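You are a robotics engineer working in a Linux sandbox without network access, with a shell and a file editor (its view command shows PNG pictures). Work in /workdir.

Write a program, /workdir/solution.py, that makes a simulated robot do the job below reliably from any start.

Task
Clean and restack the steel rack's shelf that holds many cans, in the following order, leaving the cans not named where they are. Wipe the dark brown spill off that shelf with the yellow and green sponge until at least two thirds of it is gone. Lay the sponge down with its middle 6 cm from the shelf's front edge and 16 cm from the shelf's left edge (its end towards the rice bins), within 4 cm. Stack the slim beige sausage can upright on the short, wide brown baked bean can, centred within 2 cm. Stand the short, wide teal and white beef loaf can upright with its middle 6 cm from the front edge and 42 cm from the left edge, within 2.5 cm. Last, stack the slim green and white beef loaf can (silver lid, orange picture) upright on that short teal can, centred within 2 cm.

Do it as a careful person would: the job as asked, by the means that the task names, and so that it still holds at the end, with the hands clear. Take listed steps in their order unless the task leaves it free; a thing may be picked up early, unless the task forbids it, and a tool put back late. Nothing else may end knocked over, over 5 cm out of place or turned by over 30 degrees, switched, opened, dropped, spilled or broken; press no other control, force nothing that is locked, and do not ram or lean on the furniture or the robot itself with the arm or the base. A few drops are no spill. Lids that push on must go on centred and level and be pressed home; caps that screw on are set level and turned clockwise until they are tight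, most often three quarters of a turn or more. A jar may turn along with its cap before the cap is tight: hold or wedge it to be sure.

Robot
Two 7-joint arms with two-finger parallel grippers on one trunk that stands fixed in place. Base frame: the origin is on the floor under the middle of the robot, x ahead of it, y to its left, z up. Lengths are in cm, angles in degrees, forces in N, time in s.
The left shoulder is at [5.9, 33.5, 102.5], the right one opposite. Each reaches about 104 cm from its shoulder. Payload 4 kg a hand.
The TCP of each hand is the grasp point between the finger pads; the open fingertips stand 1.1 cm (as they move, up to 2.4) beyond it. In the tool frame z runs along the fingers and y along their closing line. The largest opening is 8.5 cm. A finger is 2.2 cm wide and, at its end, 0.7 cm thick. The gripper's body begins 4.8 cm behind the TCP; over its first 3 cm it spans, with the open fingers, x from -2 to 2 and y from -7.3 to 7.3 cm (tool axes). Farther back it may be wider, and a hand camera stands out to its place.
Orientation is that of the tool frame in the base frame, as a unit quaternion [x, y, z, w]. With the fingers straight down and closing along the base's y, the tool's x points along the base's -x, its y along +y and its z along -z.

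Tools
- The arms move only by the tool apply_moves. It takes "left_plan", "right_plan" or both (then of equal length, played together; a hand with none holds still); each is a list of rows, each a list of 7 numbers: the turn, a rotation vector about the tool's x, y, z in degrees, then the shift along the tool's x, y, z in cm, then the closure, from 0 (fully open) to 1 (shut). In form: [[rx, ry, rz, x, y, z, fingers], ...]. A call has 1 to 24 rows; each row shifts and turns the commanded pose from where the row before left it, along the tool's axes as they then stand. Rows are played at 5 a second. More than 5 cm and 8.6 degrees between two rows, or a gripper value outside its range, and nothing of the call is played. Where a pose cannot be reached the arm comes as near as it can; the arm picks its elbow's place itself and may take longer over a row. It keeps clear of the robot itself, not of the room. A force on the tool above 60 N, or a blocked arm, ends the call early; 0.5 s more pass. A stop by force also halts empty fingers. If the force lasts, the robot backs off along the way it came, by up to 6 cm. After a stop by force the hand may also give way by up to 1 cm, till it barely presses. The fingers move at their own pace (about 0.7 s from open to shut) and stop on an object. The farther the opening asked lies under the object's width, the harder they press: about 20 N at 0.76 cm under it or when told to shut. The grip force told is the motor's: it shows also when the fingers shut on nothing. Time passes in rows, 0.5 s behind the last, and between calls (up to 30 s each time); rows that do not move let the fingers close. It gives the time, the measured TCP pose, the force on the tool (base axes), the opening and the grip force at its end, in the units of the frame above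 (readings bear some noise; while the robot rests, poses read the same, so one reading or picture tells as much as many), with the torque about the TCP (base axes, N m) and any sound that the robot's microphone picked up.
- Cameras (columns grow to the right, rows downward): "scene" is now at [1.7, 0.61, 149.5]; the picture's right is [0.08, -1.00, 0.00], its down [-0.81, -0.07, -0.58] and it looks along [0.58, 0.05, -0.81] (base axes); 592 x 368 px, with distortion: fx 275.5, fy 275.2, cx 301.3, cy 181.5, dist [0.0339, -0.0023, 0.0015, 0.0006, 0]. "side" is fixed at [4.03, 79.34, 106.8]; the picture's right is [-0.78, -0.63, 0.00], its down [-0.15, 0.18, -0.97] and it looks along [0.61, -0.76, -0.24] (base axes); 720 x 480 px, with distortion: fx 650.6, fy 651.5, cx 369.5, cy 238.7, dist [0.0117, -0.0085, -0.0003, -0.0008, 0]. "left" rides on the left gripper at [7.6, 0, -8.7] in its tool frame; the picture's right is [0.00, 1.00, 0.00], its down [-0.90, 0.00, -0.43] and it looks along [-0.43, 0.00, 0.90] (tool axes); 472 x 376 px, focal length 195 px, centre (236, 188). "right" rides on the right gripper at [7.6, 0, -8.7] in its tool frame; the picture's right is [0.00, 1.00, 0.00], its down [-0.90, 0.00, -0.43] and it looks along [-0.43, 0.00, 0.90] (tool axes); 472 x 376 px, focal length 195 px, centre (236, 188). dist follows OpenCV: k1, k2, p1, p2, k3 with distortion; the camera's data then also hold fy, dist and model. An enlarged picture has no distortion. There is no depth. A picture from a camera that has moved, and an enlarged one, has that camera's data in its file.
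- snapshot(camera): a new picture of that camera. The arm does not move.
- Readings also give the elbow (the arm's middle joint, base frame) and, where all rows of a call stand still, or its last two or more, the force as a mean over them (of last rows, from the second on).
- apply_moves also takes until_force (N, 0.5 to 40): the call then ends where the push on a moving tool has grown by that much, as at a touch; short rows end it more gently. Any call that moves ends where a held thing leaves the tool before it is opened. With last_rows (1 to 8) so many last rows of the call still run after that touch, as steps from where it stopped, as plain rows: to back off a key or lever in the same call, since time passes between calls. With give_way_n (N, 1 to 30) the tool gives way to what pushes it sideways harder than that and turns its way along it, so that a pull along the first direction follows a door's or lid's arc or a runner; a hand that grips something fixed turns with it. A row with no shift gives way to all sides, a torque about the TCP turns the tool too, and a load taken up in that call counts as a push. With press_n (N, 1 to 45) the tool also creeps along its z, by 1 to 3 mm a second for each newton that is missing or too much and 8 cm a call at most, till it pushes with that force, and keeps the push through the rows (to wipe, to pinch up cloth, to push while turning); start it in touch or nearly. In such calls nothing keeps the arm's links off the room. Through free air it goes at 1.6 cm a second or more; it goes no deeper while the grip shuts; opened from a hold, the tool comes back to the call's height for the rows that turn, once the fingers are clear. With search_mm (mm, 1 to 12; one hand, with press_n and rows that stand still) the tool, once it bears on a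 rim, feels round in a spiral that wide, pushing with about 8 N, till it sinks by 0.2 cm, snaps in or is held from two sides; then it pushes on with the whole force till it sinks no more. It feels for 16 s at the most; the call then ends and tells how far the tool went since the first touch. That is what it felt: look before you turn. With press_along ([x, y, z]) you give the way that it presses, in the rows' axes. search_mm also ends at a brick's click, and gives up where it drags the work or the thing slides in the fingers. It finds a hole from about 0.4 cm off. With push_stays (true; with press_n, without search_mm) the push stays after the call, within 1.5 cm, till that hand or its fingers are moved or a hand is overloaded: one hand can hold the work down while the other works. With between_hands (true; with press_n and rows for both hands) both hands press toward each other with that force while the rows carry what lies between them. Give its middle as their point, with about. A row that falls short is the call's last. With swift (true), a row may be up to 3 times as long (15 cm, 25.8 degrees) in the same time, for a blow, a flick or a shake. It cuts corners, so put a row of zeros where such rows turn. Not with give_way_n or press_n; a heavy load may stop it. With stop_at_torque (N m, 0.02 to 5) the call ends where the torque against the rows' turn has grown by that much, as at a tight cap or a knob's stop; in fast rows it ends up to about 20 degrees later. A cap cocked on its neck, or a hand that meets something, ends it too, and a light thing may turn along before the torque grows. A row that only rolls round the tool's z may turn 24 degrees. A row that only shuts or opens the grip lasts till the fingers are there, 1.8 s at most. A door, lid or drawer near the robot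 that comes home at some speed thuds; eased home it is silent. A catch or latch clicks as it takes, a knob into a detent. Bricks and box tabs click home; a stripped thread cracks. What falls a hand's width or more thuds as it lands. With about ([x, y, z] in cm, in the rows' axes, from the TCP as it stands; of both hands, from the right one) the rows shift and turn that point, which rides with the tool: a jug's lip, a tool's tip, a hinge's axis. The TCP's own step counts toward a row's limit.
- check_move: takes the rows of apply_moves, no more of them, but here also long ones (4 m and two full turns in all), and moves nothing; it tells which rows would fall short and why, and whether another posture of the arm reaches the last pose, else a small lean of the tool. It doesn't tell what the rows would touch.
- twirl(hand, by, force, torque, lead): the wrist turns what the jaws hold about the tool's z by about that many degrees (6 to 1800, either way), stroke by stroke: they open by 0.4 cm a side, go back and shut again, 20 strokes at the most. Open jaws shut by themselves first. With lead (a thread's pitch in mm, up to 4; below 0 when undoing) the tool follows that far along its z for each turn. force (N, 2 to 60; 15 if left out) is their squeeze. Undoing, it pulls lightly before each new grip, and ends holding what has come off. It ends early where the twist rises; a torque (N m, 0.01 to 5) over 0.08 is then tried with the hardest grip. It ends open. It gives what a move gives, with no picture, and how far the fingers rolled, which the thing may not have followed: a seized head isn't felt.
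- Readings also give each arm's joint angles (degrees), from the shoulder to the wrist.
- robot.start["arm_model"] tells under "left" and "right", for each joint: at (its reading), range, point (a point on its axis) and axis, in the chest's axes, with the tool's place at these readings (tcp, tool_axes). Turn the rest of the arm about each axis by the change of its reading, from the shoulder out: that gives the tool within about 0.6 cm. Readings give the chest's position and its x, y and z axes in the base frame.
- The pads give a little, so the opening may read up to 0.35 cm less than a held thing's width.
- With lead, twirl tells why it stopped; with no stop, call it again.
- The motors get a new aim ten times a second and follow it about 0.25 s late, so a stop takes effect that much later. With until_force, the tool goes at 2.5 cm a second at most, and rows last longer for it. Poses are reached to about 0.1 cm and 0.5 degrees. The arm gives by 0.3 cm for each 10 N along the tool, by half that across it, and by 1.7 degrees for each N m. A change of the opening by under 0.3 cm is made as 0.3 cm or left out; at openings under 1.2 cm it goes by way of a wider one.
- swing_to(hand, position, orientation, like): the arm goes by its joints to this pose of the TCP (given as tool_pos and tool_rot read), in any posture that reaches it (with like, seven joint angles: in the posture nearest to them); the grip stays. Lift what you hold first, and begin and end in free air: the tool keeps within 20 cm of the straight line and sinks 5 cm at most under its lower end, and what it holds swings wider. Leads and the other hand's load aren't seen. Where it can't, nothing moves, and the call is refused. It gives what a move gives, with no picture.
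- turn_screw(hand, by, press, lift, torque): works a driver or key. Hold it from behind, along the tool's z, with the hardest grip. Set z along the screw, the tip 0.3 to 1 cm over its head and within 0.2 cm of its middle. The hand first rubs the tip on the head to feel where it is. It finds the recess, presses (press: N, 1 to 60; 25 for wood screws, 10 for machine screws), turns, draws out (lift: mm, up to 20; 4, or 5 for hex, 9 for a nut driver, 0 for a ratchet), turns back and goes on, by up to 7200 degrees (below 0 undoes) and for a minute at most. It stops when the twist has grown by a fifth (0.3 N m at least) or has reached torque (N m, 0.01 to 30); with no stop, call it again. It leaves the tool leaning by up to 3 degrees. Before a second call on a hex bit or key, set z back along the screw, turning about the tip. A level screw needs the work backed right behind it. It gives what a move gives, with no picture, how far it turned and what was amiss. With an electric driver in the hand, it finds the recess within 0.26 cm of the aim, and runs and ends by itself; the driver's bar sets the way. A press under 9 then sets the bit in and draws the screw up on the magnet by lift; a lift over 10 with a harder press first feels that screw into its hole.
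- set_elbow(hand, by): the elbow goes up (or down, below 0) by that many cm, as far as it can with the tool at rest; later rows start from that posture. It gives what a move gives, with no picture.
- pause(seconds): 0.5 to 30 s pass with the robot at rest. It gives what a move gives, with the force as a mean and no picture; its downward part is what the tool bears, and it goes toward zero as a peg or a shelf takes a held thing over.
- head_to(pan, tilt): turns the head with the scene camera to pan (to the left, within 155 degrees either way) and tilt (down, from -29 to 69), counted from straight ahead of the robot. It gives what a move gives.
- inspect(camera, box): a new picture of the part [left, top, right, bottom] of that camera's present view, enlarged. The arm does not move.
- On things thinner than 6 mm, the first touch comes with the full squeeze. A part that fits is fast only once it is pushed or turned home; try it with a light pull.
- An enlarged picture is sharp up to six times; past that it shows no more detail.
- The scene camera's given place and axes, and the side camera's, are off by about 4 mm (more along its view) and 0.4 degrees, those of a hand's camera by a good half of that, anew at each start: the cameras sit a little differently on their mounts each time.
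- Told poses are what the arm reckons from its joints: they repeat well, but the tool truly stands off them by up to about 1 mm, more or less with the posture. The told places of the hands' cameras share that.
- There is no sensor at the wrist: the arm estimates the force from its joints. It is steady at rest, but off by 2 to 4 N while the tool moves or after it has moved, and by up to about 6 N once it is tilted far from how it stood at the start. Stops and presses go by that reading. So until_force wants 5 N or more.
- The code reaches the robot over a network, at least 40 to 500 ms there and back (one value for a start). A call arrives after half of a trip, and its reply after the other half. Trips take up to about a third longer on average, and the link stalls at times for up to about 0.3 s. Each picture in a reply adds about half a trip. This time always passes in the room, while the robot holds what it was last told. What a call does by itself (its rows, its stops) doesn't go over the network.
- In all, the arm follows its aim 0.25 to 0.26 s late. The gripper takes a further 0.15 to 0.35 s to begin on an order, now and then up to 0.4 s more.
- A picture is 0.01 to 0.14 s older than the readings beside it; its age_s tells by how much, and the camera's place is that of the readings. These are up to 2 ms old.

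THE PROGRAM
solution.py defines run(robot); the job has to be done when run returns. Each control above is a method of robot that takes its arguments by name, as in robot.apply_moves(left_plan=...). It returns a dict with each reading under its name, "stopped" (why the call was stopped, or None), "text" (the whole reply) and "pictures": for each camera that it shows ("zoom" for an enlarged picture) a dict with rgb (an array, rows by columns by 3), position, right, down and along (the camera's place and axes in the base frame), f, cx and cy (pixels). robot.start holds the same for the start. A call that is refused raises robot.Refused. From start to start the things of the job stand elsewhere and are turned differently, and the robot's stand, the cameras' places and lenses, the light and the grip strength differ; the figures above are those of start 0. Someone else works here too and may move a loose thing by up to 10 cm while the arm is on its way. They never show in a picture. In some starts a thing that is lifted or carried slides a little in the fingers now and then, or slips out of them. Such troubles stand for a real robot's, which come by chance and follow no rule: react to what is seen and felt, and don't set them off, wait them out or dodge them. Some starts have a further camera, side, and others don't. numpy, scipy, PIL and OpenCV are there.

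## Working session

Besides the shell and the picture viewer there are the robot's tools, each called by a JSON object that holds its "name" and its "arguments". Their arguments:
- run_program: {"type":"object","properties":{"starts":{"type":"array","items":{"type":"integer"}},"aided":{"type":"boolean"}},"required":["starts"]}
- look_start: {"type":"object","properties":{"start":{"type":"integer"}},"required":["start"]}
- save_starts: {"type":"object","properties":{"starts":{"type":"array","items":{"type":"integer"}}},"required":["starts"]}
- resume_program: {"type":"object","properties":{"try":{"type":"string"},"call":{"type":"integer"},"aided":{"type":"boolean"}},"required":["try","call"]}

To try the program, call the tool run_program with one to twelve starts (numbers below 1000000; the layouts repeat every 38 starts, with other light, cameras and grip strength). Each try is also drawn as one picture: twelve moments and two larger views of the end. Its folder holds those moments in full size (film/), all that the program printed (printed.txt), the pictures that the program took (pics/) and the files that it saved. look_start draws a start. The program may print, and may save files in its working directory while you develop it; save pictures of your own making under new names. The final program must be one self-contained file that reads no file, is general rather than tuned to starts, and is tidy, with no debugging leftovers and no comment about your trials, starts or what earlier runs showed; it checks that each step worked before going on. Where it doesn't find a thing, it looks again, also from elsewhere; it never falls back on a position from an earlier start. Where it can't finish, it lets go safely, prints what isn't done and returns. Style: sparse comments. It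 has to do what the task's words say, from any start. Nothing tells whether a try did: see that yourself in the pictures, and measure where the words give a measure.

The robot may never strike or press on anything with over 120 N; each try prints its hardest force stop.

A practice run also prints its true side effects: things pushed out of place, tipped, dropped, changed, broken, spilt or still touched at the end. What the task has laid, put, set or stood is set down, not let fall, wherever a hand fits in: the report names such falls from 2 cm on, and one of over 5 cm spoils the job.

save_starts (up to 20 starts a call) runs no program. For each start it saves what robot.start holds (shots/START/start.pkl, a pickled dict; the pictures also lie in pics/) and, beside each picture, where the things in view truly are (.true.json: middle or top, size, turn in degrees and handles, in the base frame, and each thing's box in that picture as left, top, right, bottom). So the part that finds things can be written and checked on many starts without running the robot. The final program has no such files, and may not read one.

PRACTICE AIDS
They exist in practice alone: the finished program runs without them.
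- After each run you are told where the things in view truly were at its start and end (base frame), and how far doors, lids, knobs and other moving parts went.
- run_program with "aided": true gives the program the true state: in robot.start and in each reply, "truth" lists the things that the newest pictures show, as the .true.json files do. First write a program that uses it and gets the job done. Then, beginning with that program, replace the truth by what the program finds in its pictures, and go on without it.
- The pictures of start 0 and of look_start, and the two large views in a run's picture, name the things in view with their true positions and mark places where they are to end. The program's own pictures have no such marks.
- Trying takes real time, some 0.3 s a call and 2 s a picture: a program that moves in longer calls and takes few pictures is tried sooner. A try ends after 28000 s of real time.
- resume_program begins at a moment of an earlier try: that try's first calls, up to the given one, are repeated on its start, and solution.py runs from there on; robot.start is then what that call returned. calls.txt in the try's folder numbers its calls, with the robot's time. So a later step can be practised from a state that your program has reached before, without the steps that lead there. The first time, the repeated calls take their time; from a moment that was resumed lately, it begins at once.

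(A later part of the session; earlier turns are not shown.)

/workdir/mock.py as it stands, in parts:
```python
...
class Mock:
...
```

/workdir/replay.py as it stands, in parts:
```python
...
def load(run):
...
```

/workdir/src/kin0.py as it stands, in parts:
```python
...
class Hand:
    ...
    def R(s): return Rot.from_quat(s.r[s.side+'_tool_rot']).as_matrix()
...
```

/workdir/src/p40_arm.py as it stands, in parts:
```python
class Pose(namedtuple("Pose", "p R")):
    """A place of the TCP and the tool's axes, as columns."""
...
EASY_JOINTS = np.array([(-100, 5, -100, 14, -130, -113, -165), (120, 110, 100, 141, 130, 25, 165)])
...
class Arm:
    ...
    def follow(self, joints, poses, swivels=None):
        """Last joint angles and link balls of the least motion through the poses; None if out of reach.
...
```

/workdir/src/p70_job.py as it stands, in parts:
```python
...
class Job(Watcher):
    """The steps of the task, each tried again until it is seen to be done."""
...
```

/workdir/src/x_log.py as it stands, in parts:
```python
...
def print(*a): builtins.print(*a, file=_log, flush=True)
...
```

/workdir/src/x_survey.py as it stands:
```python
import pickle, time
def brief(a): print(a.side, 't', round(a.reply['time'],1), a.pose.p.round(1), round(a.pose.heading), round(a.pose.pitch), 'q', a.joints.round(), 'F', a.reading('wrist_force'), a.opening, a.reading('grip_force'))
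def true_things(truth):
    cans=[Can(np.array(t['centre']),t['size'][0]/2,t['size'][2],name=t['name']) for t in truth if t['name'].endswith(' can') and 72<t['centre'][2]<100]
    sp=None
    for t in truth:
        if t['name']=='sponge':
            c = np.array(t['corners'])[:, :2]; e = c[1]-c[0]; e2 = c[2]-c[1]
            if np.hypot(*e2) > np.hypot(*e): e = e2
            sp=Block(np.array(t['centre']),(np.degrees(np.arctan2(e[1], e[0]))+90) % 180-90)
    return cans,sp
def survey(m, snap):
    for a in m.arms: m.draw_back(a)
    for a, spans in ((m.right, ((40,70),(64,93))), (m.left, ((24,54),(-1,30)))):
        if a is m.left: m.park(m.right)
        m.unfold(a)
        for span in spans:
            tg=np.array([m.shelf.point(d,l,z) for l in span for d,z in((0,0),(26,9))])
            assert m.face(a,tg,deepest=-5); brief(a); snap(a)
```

```bash
cd /workdir && cat > t_ik.py <<'E'
from replay import *
def moves(runs):
    for run in runs:
        try: calls=pickle.load(open(run+'/calls.pkl','rb'))
        except Exception: continue
        last=None
        for n,(name,kw,r) in enumerate(calls):
            if name=='apply_moves' and last and not r['stopped']:
                side='left' if 'left_plan' in kw else 'right'; a=getattr(M,side); a.reply=last; P=a.pose; j=a.joints; ps=[]
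                for row in kw[side+'_plan']:
                    P=Pose(P.p+P.R@row[3:6],P.R@Rotation.from_rotvec(row[:3],degrees=True).as_matrix()); ps.append(P)
                yield run,n+1,a,j,ps,np.array(r[side+'_joint angles'])
            if 'left_tool_pos' in r: last=r
M=Job(Mock(0,globals()))
if __name__=='__main__':
    EASY_JOINTS[0]=-180; EASY_JOINTS[1]=180; N=0
    for run,n,a,j,ps,j1 in moves(sorted(glob.glob('runs/00[7-9]*')+glob.glob('runs/01*'))):
        f=a.follow(j,ps); N+=1
        if f is None or abs(f[0]-j1).max()>20: print(run[5:],n,a.side[0],len(ps),j.astype(int).tolist(),'pred',f and f[0].astype(int).tolist(),'real',j1.astype(int).tolist())
    print(N)
E
python t_ik.py; cat iktest.py | head -30
```

```text
008_start20 3 l 9 [-18, 29, -54, 81, 23, 81, 144] pred None real [-47, 22, -59, 124, 27, 46, 150]
008_start20 4 r 11 [-1, 19, -41, 80, 12, 84, 141] pred None real [-51, 27, -68, 124, 33, 50, 142]
008_start25 3 l 10 [-8, 22, -33, 80, 12, 80, 155] pred None real [-49, 25, -64, 124, 30, 48, 145]
008_start25 15 l 4 [14, 45, 0, 139, 0, -64, 0] pred [44, 54, -5, 121, -50, -64, 6] real [62, 55, 19, 122, -46, -49, -9]
008_start7 3 l 9 [11, 25, -10, 83, 4, 71, 158] pred None real [-36, 17, -45, 124, 17, 44, 160]
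008_start7 4 r 9 [-30, 28, -64, 83, 25, 83, 146] pred None real [-50, 25, -66, 124, 31, 48, 144]
008_start7 14 l 5 [40, 45, 1, 139, 0, -65, -1] pred [62, 54, -3, 134, -62, -71, -7] real [77, 55, 16, 135, -58, -56, -17]
009_start11 3 l 10 [0, 14, -31, 84, 7, 83, 149] pred None real [-51, 27, -68, 124, 33, 50, 142]
009_start11 4 r 11 [-7, 15, -41, 81, 10, 86, 146] pred None real [-51, 26, -68, 124, 33, 50, 142]
009_start11 7 r 6 [47, 45, 1, 137, 0, -63, 0] pred [69, 46, 3, 127, -69, -50, 4] real [90, 50, 32, 128, -63, -30, -8]
009_start11 101 l 10 [-15, 46, -1, 134, 61, -54, 2] pred [43, 47, -6, 137, -71, -60, -2] real [80, 55, 44, 138, -47, -25, -33]
009_start11 106 l 20 [80, 55, 44, 138, -47, -25, -33] pred [-16, 63, 42, 135, 89, -101, 10] real [-41, 54, 8, 135, 90, -70, 11]
009_start11 127 l 15 [49, 40, 0, 136, -74, -53, 2] pred [-42, 47, 13, 135, 98, -64, 3] real [-63, 48, -13, 134, 102, -45, 0]
009_start11 132 l 17 [-63, 48, -13, 134, 102, -45, 0] pred [30, 68, -43, 138, -90, -104, -17] real [56, 56, -7, 139, -90, -69, -17]
009_start20 3 l 9 [-18, 29, -54, 81, 23, 81, 144] pred None real [-47, 22, -60, 124, 26, 46, 150]
009_start20 4 r 11 [-1, 19, -41, 80, 12, 84, 141] pred None real [-51, 27, -68, 124, 33, 50, 142]
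009_start24 4 r 11 [4, 18, -33, 78, 10, 85, 143] pred None real [-54, 31, -74, 124, 38, 53, 136]
009_start24 26 l 9 [-6, 47, 15, 132, 24, -58, -13] pred [36, 61, 32, 95, -128, -34, 49] real [54, 83, 75, 95, -40, 30, -56]
009_start7 3 l 9 [11, 25, -10, 83, 4, 71, 158] pred None real [-37, 17, -45, 124, 18, 44, 159]
009_start7 4 r 9 [-30, 28, -64, 83, 25, 83, 146] pred None real [-50, 25, -66, 124, 31, 49, 144]
010_start12 3 l 10 [-12, 12, -41, 85, 8, 85, 151] pred None real [-50, 26, -67, 124, 32, 49, 143]
010_start12 4 r 11 [24, 17, -4, 82, 1, 79, 150] pred None real [-54, 34, -78, 124, 42, 56, 132]
010_start12 23 l 13 [70, 54, 4, 132, -99, -58, -7] pred [-18, 39, 10, 136, 59, -43, -11] real [-45, 42, -26, 135, 35, -25, 18]
010_start12 39 r 5 [34, 47, -11, 134, -12, -57, 10] pred [-10, 47, -7, 135, 62, -51, 5] real [-33, 56, -38, 134, 46, -29, 28]
010_start12 116 l 14 [-39, 46, 4, 135, 89, -58, 1] pred [43, 57, -20, 130, -89, -81, -5] real [66, 54, 10, 131, -93, -54, -5]
010_start16 3 l 10 [0, 14, -31, 83, 7, 84, 149] pred None real [-51, 27, -68, 124, 33, 50, 142]
010_start16 4 r 8 [-13, 26, -42, 85, 18, 74, 149] pred None real [-41, 19, -51, 124, 21, 45, 156]
010_start16 17 l 5 [39, 45, 1, 137, 0, -63, 0] pred [59, 46, 4, 128, -58, -49, 3] real [74, 49, 26, 128, -50, -36, -10]
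010_start16 39 r 4 [25, 47, -5, 133, 4, -54, 4] pred [-11, 47, -6, 125, 71, -48, -6] real [-32, 54, -35, 125, 63, -26, 9]
010_start18 3 l 10 [-3, 29, -35, 79, 16, 76, 147] pred None real [-41, 19, -51, 124, 21, 45, 156]
010_start18 4 r 10 [-7, 18, -44, 84, 12, 82, 143] pred None real [-54, 32, -76, 124, 40, 54, 134]
010_start2 3 l 9 [-8, 16, -23, 84, 6, 80, 164] pred None real [-50, 25, -66, 124, 31, 49, 144]
010_start2 4 r 9 [-11, 32, -48, 82, 24, 75, 141] pred None real [-40, 18, -50, 124, 20, 44, 157]
010_start2 7 r 5 [33, 45, 1, 137, 0, -62, -1] pred [59, 48, 6, 119, -62, -43, 10] real [74, 51, 28, 120, -55, -30, -3]
010_start20 3 l 9 [-18, 29, -54, 81, 23, 81, 144] pred None real [-47, 22, -59, 124, 26, 46, 150]
010_start20 4 r 11 [-1, 19, -41, 80, 12, 84, 141] pred None real [-51, 27, -68, 124, 33, 50, 142]
010_start24 4 r 11 [4, 18, -33, 78, 10, 85, 143] pred None real [-54, 31, -74, 124, 38, 53, 136]
010_start24 34 l 9 [29, 59, 12, 87, -118, -52, 43] pred [-11, 51, 15, 128, 34, -60, -12] real [-28, 51, -6, 128, 27, -52, 4]
010_start31 3 l 11 [0, 16, -35, 79, 9, 86, 145] pred None real [-55, 40, -84, 124, 47, 60, 125]
010_start31 4 r 11 [0, 17, -34, 78, 9, 87, 145] pred None real [-55, 40, -84, 124, 47, 61, 125]
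010_start31 37 r 4 [35, 47, -10, 135, -11, -58, 8] pred [-3, 46, -7, 135, 55, -51, 5] real [-22, 53, -33, 134, 41, -35, 26]
010_start31 106 l 22 [78, 54, -1, 132, -100, -63, -7] pred [-24, 55, 16, 134, 80, -78, 7] real [-55, 58, -24, 133, 80, -43, 13]
010_start36 3 l 11 [-36, 5, 6, 96, 0, 78, -137] pred None real [61, 39, 93, 127, -45, 64, -122]
010_start36 4 r 10 [-10, 17, -46, 86, 12, 80, 143] pred None real [-54, 32, -76, 124, 40, 54, 134]
010_start36 18 l 4 [16, 44, 0, 137, 0, -62, 0] pred [45, 48, 2, 116, -52, -43, 12] real [63, 51, 27, 117, -42, -30, -8]
010_start5 3 l 13 [-37, 22, 12, 79, -4, 78, -130] pred None real [61, 38, 92, 127, -44, 62, -124]
010_start5 4 r 10 [-16, 28, -51, 78, 21, 83, 146] pred None real [-49, 25, -64, 124, 30, 48, 145]
010_start5 26 l 6 [-3, 46, 5, 129, 10, -51, -6] pred [-26, 55, -13, 88, 113, -30, -61] real [-52, 80, -73, 86, 68, 30, 14]
010_start5 72 l 5 [8, 42, -14, 131, -27, -52, 14] pred [-28, 56, -18, 119, 51, -48, 6] real [-42, 63, -38, 119, 41, -35, 25]
010_start9 3 l 13 [-40, 4, 5, 91, 0, 83, -133] pred None real [-129, -25, -109, 124, -31, 50, -140]
011_start1 3 l 9 [-16, 24, -43, 83, 16, 79, 152] pred None real [-49, 24, -63, 124, 29, 48, 146]
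011_start11 3 l 10 [0, 14, -31, 84, 7, 83, 149] pred None real [-51, 27, -68, 124, 33, 50, 142]
011_start11 4 r 11 [-7, 15, -41, 81, 10, 86, 146] pred None real [-51, 26, -67, 124, 33, 50, 142]
011_start11 7 r 6 [48, 45, 2, 137, 0, -62, -1] pred [70, 46, 5, 128, -69, -49, 4] real [91, 51, 33, 128, -63, -29, -9]
011_start11 193 l 11 [19, 63, 0, 135, 27, -88, 8] pred [47, 43, -23, 138, -88, -70, 0] real [68, 40, 4, 139, -88, -51, 0]
011_start18 3 l 10 [-3, 29, -35, 79, 16, 76, 147] pred None real [-41, 19, -51, 124, 21, 45, 156]
011_start18 4 r 10 [-7, 18, -44, 84, 12, 82, 143] pred None real [-54, 32, -76, 124, 40, 54, 134]
011_start31 3 l 11 [0, 16, -35, 79, 9, 86, 145] pred None real [-55, 40, -84, 124, 47, 61, 125]
011_start31 4 r 11 [0, 17, -34, 78, 9, 87, 145] pred None real [-55, 40, -84, 124, 47, 61, 125]
011_start36 3 l 11 [-36, 5, 6, 96, 0, 78, -137] pred None real [61, 39, 93, 127, -45, 64, -122]
011_start36 4 r 10 [-10, 17, -46, 86, 12, 80, 143] pred None real [-54, 32, -76, 124, 40, 54, 134]
011_start36 18 l 4 [16, 45, 0, 137, 0, -63, 0] pred [45, 48, 2, 116, -52, -43, 12] real [62, 51, 27, 117, -42, -30, -7]
011_start4 4 r 10 [-19, 19, -58, 86, 17, 82, 140] pred None real [-50, 25, -66, 124, 31, 49, 144]
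011_start4 26 l 7 [-9, 46, 13, 134, 24, -58, -10] pred [39, 63, 26, 85, -119, -39, 48] real [60, 91, 83, 86, -49, 35, -50]
011_start5 3 l 13 [-37, 22, 12, 79, -4, 78, -130] pred None real [61, 38, 92, 127, -44, 63, -124]
011_start5 4 r 10 [-16, 28, -51, 78, 21, 83, 146] pred None real [-49, 24, -64, 124, 30, 48, 145]
011_start5 27 l 5 [-5, 47, 4, 129, 10, -51, -4] pred [-30, 55, -21, 91, 112, -20, -61] real [-49, 71, -60, 90, 62, 17, 8]
011_start5 39 r 6 [-13, 54, 3, 132, 38, -71, 2] pred [34, 48, 0, 115, -43, -42, 13] real [54, 51, 28, 115, -28, -29, -14]
011_start5 136 r 5 [8, 61, -7, 114, 22, -65, 3] pred [32, 48, -3, 115, -44, -44, 16] real [46, 49, 16, 115, -36, -35, -1]
011_start6 3 l 9 [-21, 18, -58, 86, 15, 84, 143] pred None real [-50, 26, -67, 124, 32, 49, 143]
012_start1 3 l 9 [-16, 24, -43, 83, 16, 79, 152] pred None real [-49, 24, -63, 124, 29, 48, 146]
012_start11 3 l 10 [0, 14, -31, 84, 7, 83, 149] pred None real [-51, 27, -68, 124, 33, 50, 142]
012_start11 4 r 11 [-7, 15, -41, 81, 10, 86, 146] pred None real [-51, 26, -68, 124, 33, 50, 142]
012_start11 7 r 6 [48, 45, 2, 137, 1, -62, -1] pred [70, 46, 5, 128, -69, -49, 4] real [90, 51, 32, 128, -62, -30, -9]
012_start11 35 r 11 [-5, 47, -7, 136, 43, -53, 7] pred [55, 41, -12, 138, -89, -63, 1] real [77, 41, 16, 138, -90, -43, 1]
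012_start18 3 l 10 [-3, 29, -35, 79, 16, 76, 147] pred None real [-41, 19, -51, 124, 21, 45, 156]
012_start18 4 r 10 [-7, 18, -44, 84, 12, 82, 143] pred None real [-54, 32, -76, 124, 40, 54, 134]
012_start18 33 l 6 [46, 65, 42, 92, -78, -9, 18] pred [-1, 50, 0, 110, 22, -34, -7] real [-13, 53, -18, 110, 7, -31, 15]
012_start31 3 l 11 [0, 16, -35, 79, 9, 86, 145] pred None real [-55, 40, -84, 124, 47, 60, 125]
012_start31 4 r 11 [0, 17, -34, 78, 9, 87, 145] pred None real [-55, 40, -84, 124, 47, 61, 125]
012_start36 3 l 11 [-36, 5, 6, 96, 0, 78, -137] pred None real [61, 39, 93, 127, -45, 64, -122]
012_start36 4 r 10 [-10, 17, -46, 86, 12, 80, 143] pred None real [-54, 32, -76, 124, 40, 54, 134]
012_start36 18 l 4 [17, 45, 0, 137, 0, -63, 0] pred [46, 48, 3, 116, -52, -43, 12] real [63, 51, 28, 117, -41, -30, -9]
012_start4 4 r 10 [-19, 19, -58, 86, 17, 82, 140] pred None real [-50, 25, -66, 124, 32, 49, 144]
012_start4 27 l 7 [-6, 47, 17, 134, 25, -59, -13] pred [40, 64, 29, 85, -122, -37, 49] real [60, 89, 80, 86, -46, 32, -52]
012_start6 3 l 9 [-21, 18, -58, 86, 15, 84, 143] pred None real [-50, 26, -67, 124, 32, 49, 143]
012_start8 3 l 13 [-52, 23, -10, 81, 4, 75, -138] pred None real [59, 29, 82, 127, -36, 54, -135]
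012_start8 4 r 12 [1, 18, -36, 78, 10, 86, 143] pred None real [-51, 26, -68, 124, 33, 49, 142]
012_start8 33 r 4 [18, 52, -10, 103, 8, -29, 5] pred [12, 62, -8, 132, 16, -84, 12] real [-2, 68, -28, 132, 14, -79, 32]
2009
import sys; sys.path.insert(0,'/workdir/src')
from kin0 import *
np.set_printoptions(precision=1,suppress=True,linewidth=200)
d=pickle.load(open('/workdir/shots/0/start.pkl','rb')); c=Chain(d,'left')
seq=[(None,None,[14.7, 35.1, -1.1, 138.1, -0.7, -33.1, 1.2]),
([56, 20, 82], aim(20, 45),[54.3, 43.2, 27.5, 124.5, -60.7, -21.0, 5.6]),
([56, 35, 82], aim(45, 45),[51.6, 49.2, 44.4, 122.7, -85.1, -9.4, 17.1]),
([56, 35, 82], aim(0, 45),[-3.5, 38.7, 0.7, 137.9, 4.5, -41.7, -0.7]),
([56, 35, 82], aim(-35, 45),[-43.5, 44.8, -26.3, 124.4, 67.4, -22.7, -7.3]),
([56, 8, 82], aim(-25, 20),[11.2, 65.3, -21.5, 137.0, -2.6, -90.2, 19.4]),
([56, 8, 82], aim(15, 20),[29.3, 69.2, -38.2, 114.2, -61.1, -100.3, 18.7]),
([52, 20, 82], aim(-16, 50),[-18.2, 47.1, -48.1, 137.1, -38.6, -45.7, 49.9])]
for (_,_,q),(p,R,q1) in zip(seq,seq[1:]):
    p0,R0,_,_=c.fk(q); w=Rot.from_matrix(R0.T@R).as_rotvec()
    for t in np.linspace(0,1,20):
        q,ok=c.ik(p0+t*(np.array(p)-p0),R0@Rot.from_rotvec(w*t).as_matrix(),q)
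    print(q,np.array(q1),c.fk(q)[2][3],c.fk(q1)[2][3])
```

```bash
cd /workdir && wc -l src/*.py && cat src/p00_head.py src/p40_arm.py
```

```text
   39 src/explore1.py
   78 src/kin0.py
   78 src/p00_head.py
  109 src/p10_view.py
   64 src/p20_shelf.py
   84 src/p25_things.py
  204 src/p30_cans.py
   71 src/p35_sponge.py
  282 src/p40_arm.py
  122 src/p45_space.py
  111 src/p50_mover.py
  195 src/p55_transfer.py
  135 src/p60_watch.py
  277 src/p70_job.py
   32 src/x_cans.py
   18 src/x_log.py
   33 src/x_run1.py
   55 src/x_run2.py
   19 src/x_survey.py
 2006 total
"""Wipe the can shelf of the steel rack and restack its cans. Lengths in cm, angles in degrees."""
import itertools
from collections import Counter, namedtuple
from contextlib import suppress
from dataclasses import dataclass, field, replace

import cv2
import numpy as np
from scipy.spatial.distance import cdist
from scipy.spatial.transform import Rotation

UP = np.array([0.0, 0.0, 1.0])

SHELF_HEIGHT, SHELF_WIDTH, SHELF_DEPTH = 72.2, 92.0, 30.0
SHELF_PITCH, BEAM, POST = 33.0, 4.4, 3.0
SHELF_COLOUR = np.array([86.0, 75.0, 64.0])
SPONGE_SIZE = (9.0, 6.0, 3.2)
SPONGE, SAUSAGE, BEANS = "sponge", "sausage can", "baked bean can"
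TEAL, GREEN = "teal beef loaf can", "green beef loaf can"
STACKS = {SAUSAGE: BEANS, GREEN: TEAL}

# Places are (distance from the front edge, distance from the left edge).
SPONGE_PLACE = (6.0, 16.0)
TEAL_PLACE = (6.0, 42.0)


class Failed(Exception):
    """A step could not be carried out."""


class Blocked(Failed):
    """There is no room at a place."""

    def __init__(self, words, place):
        super().__init__(words)
        self.place = place


def unit(vector):
    return vector / (np.linalg.norm(vector, axis=-1, keepdims=True) + 1e-9)


def level(heading):
    return np.array([np.cos(np.radians(heading)), np.sin(np.radians(heading)), 0.0])


def turn_about(axis, degrees):
    return Rotation.from_rotvec(np.radians(degrees) * np.asarray(axis)).as_matrix()


def apart(a, b):
    """Horizontal distance."""
    return float(np.hypot(*(np.asarray(a) - b)[:2]))


def half_turn(angle):
    """The direction of a line, from -90 to 90."""
    return (angle + 90) % 180 - 90


def between(values, low, high):
    return (values > low) & (values < high)


def climb(score, start, steps, rounds=4):
    """Pattern search for the highest score; score takes a batch of parameter rows."""
    best, steps = np.array(start, float), np.array(steps, float)
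    pattern = np.array(list(itertools.product((0, -1, 1), repeat=len(best))))
    for _ in range(rounds):
        for _ in range(4):
            values = score(best + pattern * steps)
            pick = int(np.argmax(values))
            best = best + pattern[pick] * steps
            if pick == 0:
                break
        steps = steps / 2
    return best, float(values[pick])


class Pose(namedtuple("Pose", "p R")):
    """A place of the TCP and the tool's axes, as columns."""

    @staticmethod
    def aimed(position, heading, pitch):
        """Fingers along the heading and pitched down, camera on top."""
        ahead, dip = level(heading), np.radians(pitch)
        z = ahead * np.cos(dip) - UP * np.sin(dip)
        x = ahead * np.sin(dip) + UP * np.cos(dip)
        return Pose(np.array(position, float), np.column_stack([x, level(heading - 90), z]))

    @staticmethod
    def from_wrist(wrist, heading, pitch):
        pose = Pose.aimed(wrist, heading, pitch)
        return pose.shifted(HAND_LENGTH * pose.R[:, 2])

    @property
    def heading(self):
        return float(np.degrees(np.arctan2(self.R[0, 1], -self.R[1, 1])))

    @property
    def pitch(self):
        return float(np.degrees(np.arctan2(-self.R[2, 2], self.R[2, 0])))

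    @property
    def wrist(self):
        return self.p - HAND_LENGTH * self.R[:, 2]

    def shifted(self, shift):
        return Pose(self.p + shift, self.R)

    def turned(self, rotation, about):
        return Pose(about + rotation @ (self.p - about), rotation @ self.R)

    def backed(self, back, lift=0.0):
        return self.shifted(lift * UP - back * level(self.heading))

    def place(self, points):
        return self.p + np.asarray(points) @ self.R.T

    def place_balls(self, balls):
        return np.column_stack([self.place(balls[:, :3]), balls[:, 3]])

    def near(self, other, distance, angle):
        return all(np.less(self.gap(other), (distance, angle)))

    def gap(self, other):
        cosine = (np.trace(self.R.T @ other.R) - 1) / 2
        return np.linalg.norm(other.p - self.p), np.degrees(np.arccos(np.clip(cosine, -1, 1)))

    def towards(self, other, shares):
        twist = Rotation.from_matrix(self.R.T @ other.R).as_rotvec()
        turns = Rotation.from_rotvec(np.outer(shares, twist)).as_matrix()
        return [Pose(self.p + share * (other.p - self.p), self.R @ turn) for share, turn in zip(shares, turns)]


def sweep(waypoints, step, turn):
    """Poses along the waypoints, without the first."""
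    poses = []
    for a, b in zip(waypoints, waypoints[1:]):
        distance, angle = a.gap(b)
        count = int(max(distance / step, angle / turn)) + 1
        poses += a.towards(b, np.arange(1, count + 1) / count)
    return poses


FULL_OPENING = 8.5
HAND_LENGTH = 31.0
# Within these angles the wrist stays bent upwards and does not flip.
EASY_JOINTS = np.array([(-100, 5, -100, 14, -130, -113, -165), (120, 110, 100, 141, 130, 25, 165)])
FOLDED_JOINTS = np.array([0.0, 12, 0, 126, 0, 42, 0])


def fingertip(opening):
    return float(np.interp(opening, (0, 3.4, 5.9, 7.25, 8.5), (2.4, 2.25, 1.85, 1.5, 1.1)))


def hand_balls(opening):
    """The hand as rows of (x, y, z, radius) in the tool frame."""
    tip, half = fingertip(opening), opening / 2
    balls = [(0, 0, z, 4.0) for z in (-13, -15.5, -18, -21, -24)]
    balls += [(0, 0, -28, 5.2), (0, 0, -HAND_LENGTH, 5.2), (0, 0, -6.9, 2.1), (5.6, 0, -15.2, 1.9)]
    for side in (-1, 1):
        balls += [(x, side * (half + 0.65), tip - z, 0.65) for x in (-0.55, 0.55) for z in (0.55, 1.5, 2.4, 3.3)]
        balls += [(0, side * y, z, 1.35) for y, z in np.linspace((half + 1.85, tip - 5), (5.4, -8.7), 4)]
        balls += [(x, side * y, z, 0.8) for x in (-1.2, 1.2) for y, z in ((1, -5.6), (half / 2 + 1, tip - 6.4))]
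        balls += [(-4.4, side * 0.8, z, 1.45) for z in (-9.1, -11.3)]
        balls += [(0, side * (half + 1.3), tip - 4.6, 1.3), (0, side * 2.3, -8, 2.1), (side * 2.6, 0, -10.8, 1.3),
                  (8.1, side, -10.1, 2.2), (5.6, side * 3, -15.2, 1.9)]
    return np.array(balls, float)


# Straight edges of one half of the open gripper as its camera sees them: both ends, in the tool frame.
GRIPPER_EDGES = np.array([
    (-1.16, -4.33, 1.04, -1.17, -4.30, -2.50), (0.94, -4.14, 0.84, -0.96, -4.29, 1.14),
    (0.91, -5.42, -0.56, 0.94, -5.40, -2.42), (1.81, -3.07, -4.75, 1.80, -2.04, -5.96),
    (1.89, -3.81, -5.63, 1.89, -3.26, -6.29), (1.22, -7.26, -4.75, 1.23, -7.33, -4.15),
    (-0.86, -5.98, -4.19, -0.83, -5.83, -5.17), (0.97, -6.41, -3.52, 0.98, -5.82, -3.31),
    (1.28, -1.45, -4.96, 1.27, -0.74, -4.98), (1.22, -0.68, -4.97, 1.23, -0.08, -5.13)]).reshape(-1, 2, 3)


def mount_error(view, pose):
    """How far a hand camera sits from its told place, in its own axes, going by the open gripper in its picture."""
    ends = pose.place(np.vstack([GRIPPER_EDGES, GRIPPER_EDGES * (1, -1, 1)]))
    points, tangents = np.linspace(ends[:, 0], ends[:, 1], 8), unit(ends[:, 1] - ends[:, 0])

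    def score(rows, blur=0):
        match, shown = view.edges(points - (rows @ view.axes)[:, None, None], tangents, blur)
        return match.sum((1, 2)) / (shown.sum((1, 2)) + 10)

    rows = np.array(list(itertools.product(np.arange(-1.4, 1.41, 0.2), repeat=3)))
    error, match = climb(score, rows[np.argmax(score(rows, 2.0))], (0.1, 0.1, 0.1), 5)
    return error * (match > 0.5)


class Stopped(Failed):
    """A move ended before its goal."""


class Arm:
    """One arm: its kinematics, its latest readings and its moves."""

    def __init__(self, robot, side):
        self.robot, self.side, self.reply = robot, side, robot.start
        self.sign = 1 if side == "left" else -1
        self.asked_opening = FULL_OPENING
        self.held = self.held_from = None
        model = robot.start["arm_model"][side]
        chest, axes = np.array(robot.start["chest position"]), np.array(robot.start["chest axes"])
        self.zero, self.limits = np.array(model["at"]), np.array(model["range"])
        self.pivots = np.array(model["point"]) @ axes + chest
        self.axles = unit(np.array(model["axis"]) @ axes)
        self.rest = Pose(np.array(model["tcp"]) @ axes + chest, (np.array(model["tool_axes"]) @ axes).T)
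        self.shoulder = self.pivots[1]
        camera = View(robot.start["pictures"][side])
        self.lens, self.lens_axes = (camera.eye - self.pose.p) @ self.pose.R, camera.axes @ self.pose.R
        self.mount_error = mount_error(camera, self.pose)

    def picture(self):
        pic = self.robot.snapshot(camera=self.side)["pictures"][self.side]
        return dict(pic, position=pic["position"] + self.mount_error @ (pic["right"], pic["down"], pic["along"]))

    def reading(self, name):
        return np.array(self.reply[f"{self.side}_{name}"], float)

    @property
    def pose(self):
        return Pose(self.reading("tool_pos"), Rotation.from_quat(self.reading("tool_rot")).as_matrix())

    @property
    def joints(self):
        return self.reading("joint angles")

    @property
    def opening(self):
        return float(self.reading("opening"))

    @property
    def cargo(self):
        return self.held and self.held.carried(self.held_from, self.pose)

    def hold(self, thing):
        self.held, self.held_from = thing, self.pose

    def bearing(self, point):
        return float(np.degrees(np.arctan2(*(point - self.shoulder)[1::-1])))

    def forward(self, joints):
        turns = Rotation.from_rotvec(self.axles * np.radians(joints - self.zero)[:, None]).as_matrix()
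        rotation, shift, pivots, axles = np.eye(3), np.zeros(3), [], []
        for turn, pivot, axle in zip(turns, self.pivots, self.axles):
            pivots.append(rotation @ pivot + shift)
            axles.append(rotation @ axle)
            rotation = rotation @ turn
            shift = pivots[-1] - rotation @ pivot
        return Pose(rotation @ self.rest.p + shift, rotation @ self.rest.R), np.array(pivots), np.array(axles)

    def follow(self, joints, poses, swivels=None):
        """Last joint angles and link balls of the least motion through the poses; None if out of reach.

        With swivels, the third joint is held at those angles instead."""
        links, joints = [], joints.copy()
        low = np.minimum(np.maximum(self.limits[:, 0] + 1.5, EASY_JOINTS[0]), joints - 0.5)
        high = np.maximum(np.minimum(self.limits[:, 1] - 1.5, EASY_JOINTS[1]), joints + 0.5)
        now, pivots, axles = self.forward(joints)
        for index, pose in enumerate(poses):
            if swivels is not None:
                joints[2] = swivels[index]
                now, pivots, axles = self.forward(joints)
            for _ in range(7):
                spin = pose.R @ now.R.T
                error = np.r_[pose.p - now.p, 15 * (spin - spin.T)[(2, 0, 1), (1, 2, 0)]]
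                if error @ error < 0.02:
                    break
                jacobian = np.vstack([np.cross(axles, now.p - pivots).T, 30 * axles.T])
                jacobian[:, 2] *= swivels is None
                joints += np.degrees(jacobian.T @ np.linalg.solve(jacobian @ jacobian.T + np.eye(6), error))
                now, pivots, axles = self.forward(joints)
            else:
                return None
            if (joints < low).any() or (joints > high).any():
                return None
            links.append(self.link_balls(pivots))
        return joints, np.vstack(links)

    @staticmethod
    def link_balls(pivots):
        centres = np.vstack([np.linspace(pivots[5], pivots[3], 8), np.linspace(pivots[3], pivots[1], 8)[1:4]])
        return np.column_stack([centres, np.linspace(4.8, 6.2, len(centres))])

    def balls(self):
        """The arm as it stands, in the base frame."""
        return np.vstack([self.pose.place_balls(hand_balls(self.opening)),
                          self.link_balls(self.forward(self.joints)[1])])

    def play(self, rows, **options):
        closure = float(np.clip(1 - self.asked_opening / FULL_OPENING, 0, 1))
        rows = [[*map(float, row), closure] for row in rows]
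        for first in range(0, len(rows), 24):
            self.reply = self.robot.apply_moves(**{f"{self.side}_plan": rows[first:first + 24]}, **options)
            if self.reply["stopped"]:
                break
        return self.reply["stopped"]

    @staticmethod
    def rows(waypoints, speed):
        poses = waypoints[:1] + sweep(waypoints, speed / 5, np.clip(speed / 2, 3, 8))
        return [[*Rotation.from_matrix(a.R.T @ b.R).as_rotvec(degrees=True), *(a.R.T @ (b.p - a.p))]
                for a, b in zip(poses, poses[1:])]

    def move(self, *waypoints, speed=15.0, within=0.6, **options):
        """Go through the waypoints at that many cm a second and make sure of arriving."""
        for _ in range(3):
            stopped = self.play(self.rows([self.pose, *waypoints], speed), **options)
            if stopped:
                raise Stopped(stopped)
            waypoints, speed = waypoints[-1:], min(speed, 5.0)
            distance, angle = self.pose.gap(waypoints[0])
            if distance < within and angle < 2.5:
                return
            if distance > 2.5:
                break
        if distance > 0.8 or angle > 4:
            raise Stopped(f"the {self.side} arm fell {distance:.1f} cm short")

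    def swing(self, joints):
        pose = self.forward(joints)[0]
        self.reply = self.robot.swing_to(hand=self.side, position=pose.p.tolist(), like=joints.tolist(),
                                         orientation=Rotation.from_matrix(pose.R).as_quat().tolist())
        if self.reply["stopped"]:
            raise Stopped(self.reply["stopped"])

    def raise_elbow(self, joints):
        rise = self.forward(joints)[1][3, 2] - self.forward(self.joints)[1][3, 2]
        if rise > 0.5:
            self.reply = self.robot.set_elbow(hand=self.side, by=float(2 * rise))

    def touch_down(self, distance):
        """Sink until the held thing is borne, about that far down; an early touch has to be felt twice."""
        height = self.pose.p[2] - distance
        for force in (6.0, 7.0, 7.0):
            before = self.pose.p[2]
            if not self.play(self.rows([self.pose, self.pose.shifted((height - 1.2 - before) * UP)], 1.0),
                             until_force=force):
                return False
            if self.pose.p[2] < height + 0.4 or (force > 6 and before - self.pose.p[2] < 0.6):
                break
        return self.grips(self.held)

    def grips(self, thing):
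        if isinstance(thing, Block):
            return self.opening > 3 and self.reading("grip_force") > 2
        return abs(self.opening - 2 * thing.radius) < 0.7

    def set_opening(self, opening):
        self.asked_opening = opening
        self.play([[0] * 6] * 2)

    def wait(self, seconds=0.5):
        self.reply = self.robot.pause(seconds=seconds)
```

```bash
cd /workdir && cat src/p45_space.py src/p50_mover.py
```

```text
def rack_boxes():
    """The rack and the furniture beside it as (low, high) corners in the shelf's axes, with margins."""
    boxes = [((-0.3, 0, -BEAM - 60), (SHELF_DEPTH, SHELF_WIDTH, 0.2)),
             ((SHELF_DEPTH, -20, -70), (60, 120, 100)),
             ((-90, -80, -70), (40, 0, 11)),
             ((-1, SHELF_WIDTH, -70), (40, 130, 60)),
             ((-90, SHELF_WIDTH + 8, -70), (0, 160, 20))]
    boxes += [((-1.2, 0, top - BEAM - 0.4), (SHELF_DEPTH, SHELF_WIDTH, top + 1.5))
              for top in (SHELF_PITCH, 2 * SHELF_PITCH)]
    boxes += [((depth - 1.3, across - 1, -70), (depth + POST + 1, across + POST + 1, 100))
              for depth in (0, SHELF_DEPTH - POST) for across in (0, SHELF_WIDTH - POST)]
    return np.array(boxes, float)


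class Space:
    """The room that one arm has, with a given opening and load, among the given things."""

    BOXES = rack_boxes()

    def __init__(self, arm, shelf, things, opening, load=(), other=None, margin=0.0):
        self.arm, self.shelf, self.things, self.margin = arm, shelf, things, margin
        self.hand = np.array([*hand_balls(opening), *load])
        self.loaded = len(load) > 0
        column = [(*arm.shoulder[:2], z, 6.0) for z in range(78, 106, 5)]
        neck = [(-6, 0, z, 7.0) for z in range(80, 156, 8)]
        self.robot = np.array([*column, *neck, *(other.balls() + (0, 0, 0, 2.5) if other else ())])

    def room(self, centres, radii):
        """Clearance of each group of balls; the shelf's own top counts only when it is nearly touched."""
        local = self.shelf.local(centres)
        gaps = [(box_distance(local, low, high) - radii).min(-1) - self.margin for low, high in self.BOXES]
        gaps[0] = 5 * gaps[0]
        gaps += [(thing.distance(centres) - radii).min(-1) - 0.2 for thing in self.things]
        flat, reach = centres.reshape(-1, 3), self.robot[:, 3] + 8
        near = self.robot[box_distance(self.robot[:, :3], flat.min(0), flat.max(0)) < reach]
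        if len(near):
            between = (cdist(flat, near[:, :3]) - near[:, 3]).min(1).reshape(centres.shape[:-1])
            gaps.append((between - radii).min(-1))
        return np.min(gaps, 0)

    def clearance(self, poses):
        return self.room(np.array([pose.place(self.hand[:, :3]) for pose in poses]), self.hand[:, 3])

    def within_reach(self, pose, spare=0.0):
        return 26.8 + spare < np.linalg.norm(pose.wrist - self.arm.shoulder) < 72 - spare

    def passable(self, joints, waypoints):
        """The joint angles at the end if the way is free and in reach, else None."""
        if not all(map(self.within_reach, waypoints[1:])):
            return None
        gaps = self.clearance(waypoints[:1] + sweep(waypoints, 1.2, 3.5))
        if gaps.min() < min(0, gaps[0] - 0.1):
            return None
        followed = self.arm.follow(joints, sweep(waypoints, 3, 6))
        if followed is None or self.room(followed[1][:, :3], followed[1][:, 3]) < -self.margin:
            return None
        return followed[0]

    def elbow_up(self, joints, pose):
        """The joint angles once the elbow has been raised as far as there is room."""
        for share in (0.0, 0.3, 0.6):
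            followed = self.arm.follow(joints, [pose] * 12, np.linspace(1, share, 13)[1:] * joints[2])
            if followed is not None and self.room(followed[1][:, :3], followed[1][:, 3]) > 0.5 - self.margin:
                return followed[0]
        return joints

    def arc(self, start, goal):
        """Poses between start and goal that take the wrist round the shoulder and turn the hand about it."""
        arm = self.arm
        ends = [(arm.bearing(pose.wrist), apart(pose.wrist, arm.shoulder), pose.wrist[2] - arm.shoulder[2],
                 pose.heading, pose.pitch) for pose in (start, goal)]
        count = int(np.abs(np.subtract(*ends)).max() / 22) + 3
        return [Pose.from_wrist(arm.shoulder + reach * level(bearing) + rise * UP, heading, pitch)
                for bearing, reach, rise, heading, pitch in np.linspace(*ends, count)[1:-1]]

    def detours(self, start, goal, tries):
        def drawn_out(pose, depth, height):
            now = self.shelf.local(pose.p)
            return Pose(self.shelf.point(min(now[0], depth), now[1], max(now[2], height)), pose.R)

        if max(abs(start.heading), abs(goal.heading)) < 80:
            yield []
            middle = start.towards(goal, [0.5])[0]
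            upper = self.shelf.local([start.p, goal.p])[:, 2].max()
            for depth, height in ((30, upper), (8, upper), (5, upper), (2.5, 0), (30, 13), (5, 13), (0, 0), (-3, 0),
                                  (-6, 13)):
                first, mid, last = (drawn_out(pose, depth, height) for pose in (start, middle, goal))
                yield from ([mid], [first], [last], [first, last])
        yield self.arc(start, goal)
        sign = self.arm.sign
        for back, inward, (rise, pitch) in itertools.product((0, 5), (10, 25, 40, 52), ((-2, 28), (2, 40))):
            tucked = Pose.from_wrist(self.arm.shoulder + 28.2 * level(-sign * inward) + rise * UP, sign * 40, pitch)
            first, last = (pose.backed(back * (abs(pose.heading) < 80), back / 2) for pose in (start, goal))
            yield [first, *self.arc(first, tucked), tucked, *self.arc(tucked, last), last]
        random = np.random.default_rng(0)
        for _ in range(tries):
            moved, turned = start.towards(goal, random.uniform(0, 1, 2))
            share = random.uniform(0, 1)
            angles = turned.heading + random.normal(0, 15), np.clip(turned.pitch + random.normal(0, 12), 8, 60)
            if share < 0.3:
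                yield [Pose.aimed(moved.p + random.normal((-2, 0, 2), (5, 7, 4)), *angles)]
            else:
                wrist = start.wrist + random.uniform(0, 1) * (goal.wrist - start.wrist)
                via = Pose.from_wrist(wrist + random.normal((-2, 0, 0), 6), *angles)
                yield [*self.arc(start, via), via, *self.arc(via, goal)]

    def route(self, joints, start, goal, tries=150):
        """Waypoints from start to goal and the joint angles there, or None."""
        if not self.within_reach(goal) or self.clearance([goal])[0] < 0:
            return None
        ways = self.detours(start, goal, tries)
        if self.loaded:
            # A load stays over the shelf if it can, in case it slips.
            ways = sorted(ways, key=lambda via: any(self.shelf.local(pose.p)[0] < 2 for pose in via))
        for via in ways:
            if via and self.clearance(via).min() < 0:
                continue
            end = self.passable(joints, [start, *via, goal])
            if end is not None:
                return [*via, goal], end
        return None


class Mover:
    """Brings the two arms to and around the shelf."""

    def __init__(self, robot):
        self.robot = robot
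        self.left, self.right = self.arms = Arm(robot, "left"), Arm(robot, "right")
        self.shelf, self.cans, self.sponge = None, [], None

    def other(self, arm):
        return self.right if arm is self.left else self.left

    def things(self, without=None):
        return [thing for thing in (*self.cans, self.sponge) if thing and thing is not without]

    def space(self, arm):
        """The room that an empty hand has as things stand; an unseen shelf counts as full."""
        if self.cans:
            return Space(arm, self.shelf, self.things(), arm.opening, other=self.other(arm))
        unseen = Block(self.shelf.point(SHELF_DEPTH / 2, SHELF_WIDTH / 2, 5), self.shelf.yaw,
                       (SHELF_DEPTH, SHELF_WIDTH, 10))
        return Space(arm, self.shelf, [unseen], arm.opening, other=self.other(arm), margin=2.0)

    def workspace(self, arm, opening, without=None, load=()):
        """The room that an arm has once the other one has made way."""
        return Space(arm, self.shelf, self.things(without), opening, load)

    def draw_back(self, arm):
        """Take a hanging hand back in front of its shoulder."""
        home = arm.forward(FOLDED_JOINTS)[0].p
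        arm.move(Pose(np.array([*home[:2], arm.pose.p[2]]), arm.pose.R), Pose(home, arm.pose.R), speed=20)

    def unfold(self, arm):
        """Roll the camera to the top, then raise the hand in the arm's own plane, short of the rack."""
        ahead = self.shelf.point(-7, SHELF_WIDTH / 2)[0] - arm.shoulder[0]
        inward = max(np.degrees(np.arccos(min(ahead / 55, 1))), 15)
        position = arm.pivots[0] + 55 * level(-arm.sign * inward)
        arm.swing(FOLDED_JOINTS + (inward, 0, 0, 0, 0, 0, 0))
        arm.move(Pose.aimed((*position[:2], SHELF_HEIGHT + 13), -arm.sign * inward, 30), speed=20)

    def park(self, arm):
        """Turn the hand outwards, away from the rack and from the other arm."""
        goal = Pose.from_wrist(arm.shoulder + (29, -arm.sign * 3, 6), arm.sign * 88, 14)
        route = self.space(arm).route(arm.joints, arm.pose, goal, tries=1500)
        if route is None:
            raise Failed(f"no free way for the {arm.side} arm")
        self.drive(arm, route[0])

    def drive(self, arm, waypoints):
        """Take a planned way and raise the elbow at its end."""
        if not arm.pose.near(waypoints[-1], 0.3, 1.5):
            arm.move(*waypoints, speed=18)
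            arm.raise_elbow(self.space(arm).elbow_up(arm.joints, arm.pose))

    def viewpoints(self, arm, targets, deepest):
        """Poses from which the hand camera sees the target points, the best first."""
        centre = targets.mean(0)
        across = 4 * round(self.shelf.local(centre)[1] / 4)
        grid = itertools.product([depth for depth in (-13, -9, -5.5, -2, 2) if depth <= deepest],
                                 across + np.arange(-32, 33, 4), (10, 13), range(-60, 61, 12), (18, 26, 35))
        poses = [Pose.aimed(self.shelf.point(*place), heading, pitch) for *place, heading, pitch in grid]
        space = self.space(arm)
        poses = [pose for pose in poses if space.within_reach(pose, 1.0)]
        places, turns = np.array([pose.p for pose in poses]), np.array([pose.R for pose in poses])
        eyes = places + turns @ arm.lens
        seen = (targets - eyes[:, None]) @ turns @ arm.lens_axes.T
        x, y = (seen[..., k] / np.maximum(seen[..., 2], 0.1) for k in (0, 1))
        outside = np.maximum(np.maximum(np.abs(x) - 1.1, np.maximum(-0.9 - y, y - 0.15)), 0).max(1)
        rays = eyes[:, None, None] + (targets - eyes[:, None])[:, :, None] * np.linspace(0.4, 0.95, 8)[:, None]
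        blocked = np.zeros(seen.shape[:2], bool)
        for thing in self.things():
            if apart(thing.middle, centre) > 2.5:
                blocked |= (thing.distance(rays) < 0).any(2)
        twist = np.array([abs(pose.heading - 0.7 * arm.bearing(pose.p)) for pose in poses])
        cost = (8 * outside + 3 * blocked.mean(1) + 0.05 * np.abs(np.linalg.norm(eyes - centre, axis=1) - 24)
                + 0.5 * np.abs(x.mean(1)) + (twist / 75) ** 2 + 0.005 * np.linalg.norm(places - arm.pose.p, axis=1))
        for index in np.argsort(cost - [0.5 * arm.pose.near(pose, 1, 3) for pose in poses]):
            if outside[index] < 0.4 and space.clearance([poses[index]])[0] > 0.8:
                yield poses[index]

    def face(self, arm, targets, keep_off=None, deepest=2, unlike=()):
        """Point the hand camera at the targets; tells whether it could.

        The arm stays clear of the keep_off balls, and the camera away from where it was for the unlike views."""
        space = self.space(arm)

        def clear(balls):
            return keep_off is None or (cdist(balls[:, :3], keep_off[:, :3])
                                        - balls[:, 3:] - keep_off[:, 3]).min() > 4

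        poses = (pose for pose in self.viewpoints(arm, targets, deepest)
                 if all(apart(pose.place(arm.lens), view.eye) > 7 for view in unlike)
                 and clear(pose.place_balls(space.hand)))
        for pose in itertools.islice(poses, 40):
            route = space.route(arm.joints, arm.pose, pose, tries=15)
            if route and clear(arm.link_balls(arm.forward(space.elbow_up(route[1], pose))[1])):
                self.drive(arm, route[0])
                return True
        return False

    def make_way(self, arm, waypoints, spot):
        """Take the other arm out of this one's way, if possible to where it can watch the spot."""
        poses, hand = sweep([arm.pose, *waypoints], 3, 6), hand_balls(FULL_OPENING)
        followed = arm.follow(arm.joints, poses)
        needed = np.vstack([pose.place_balls(hand) for pose in poses] + ([followed[1]] if followed else []))
        foot = np.array([*spot[:2], SHELF_HEIGHT])
        targets = np.array([foot + 5 * level(heading) for heading in range(0, 360, 60)] + [spot + 10 * UP])
        own_half = self.shelf.point(10, SHELF_WIDTH / 2 + arm.sign * np.array([20, 30]))
        if not any(self.face(self.other(arm), points, needed) for points in (targets, own_half)):
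            self.park(self.other(arm))
```

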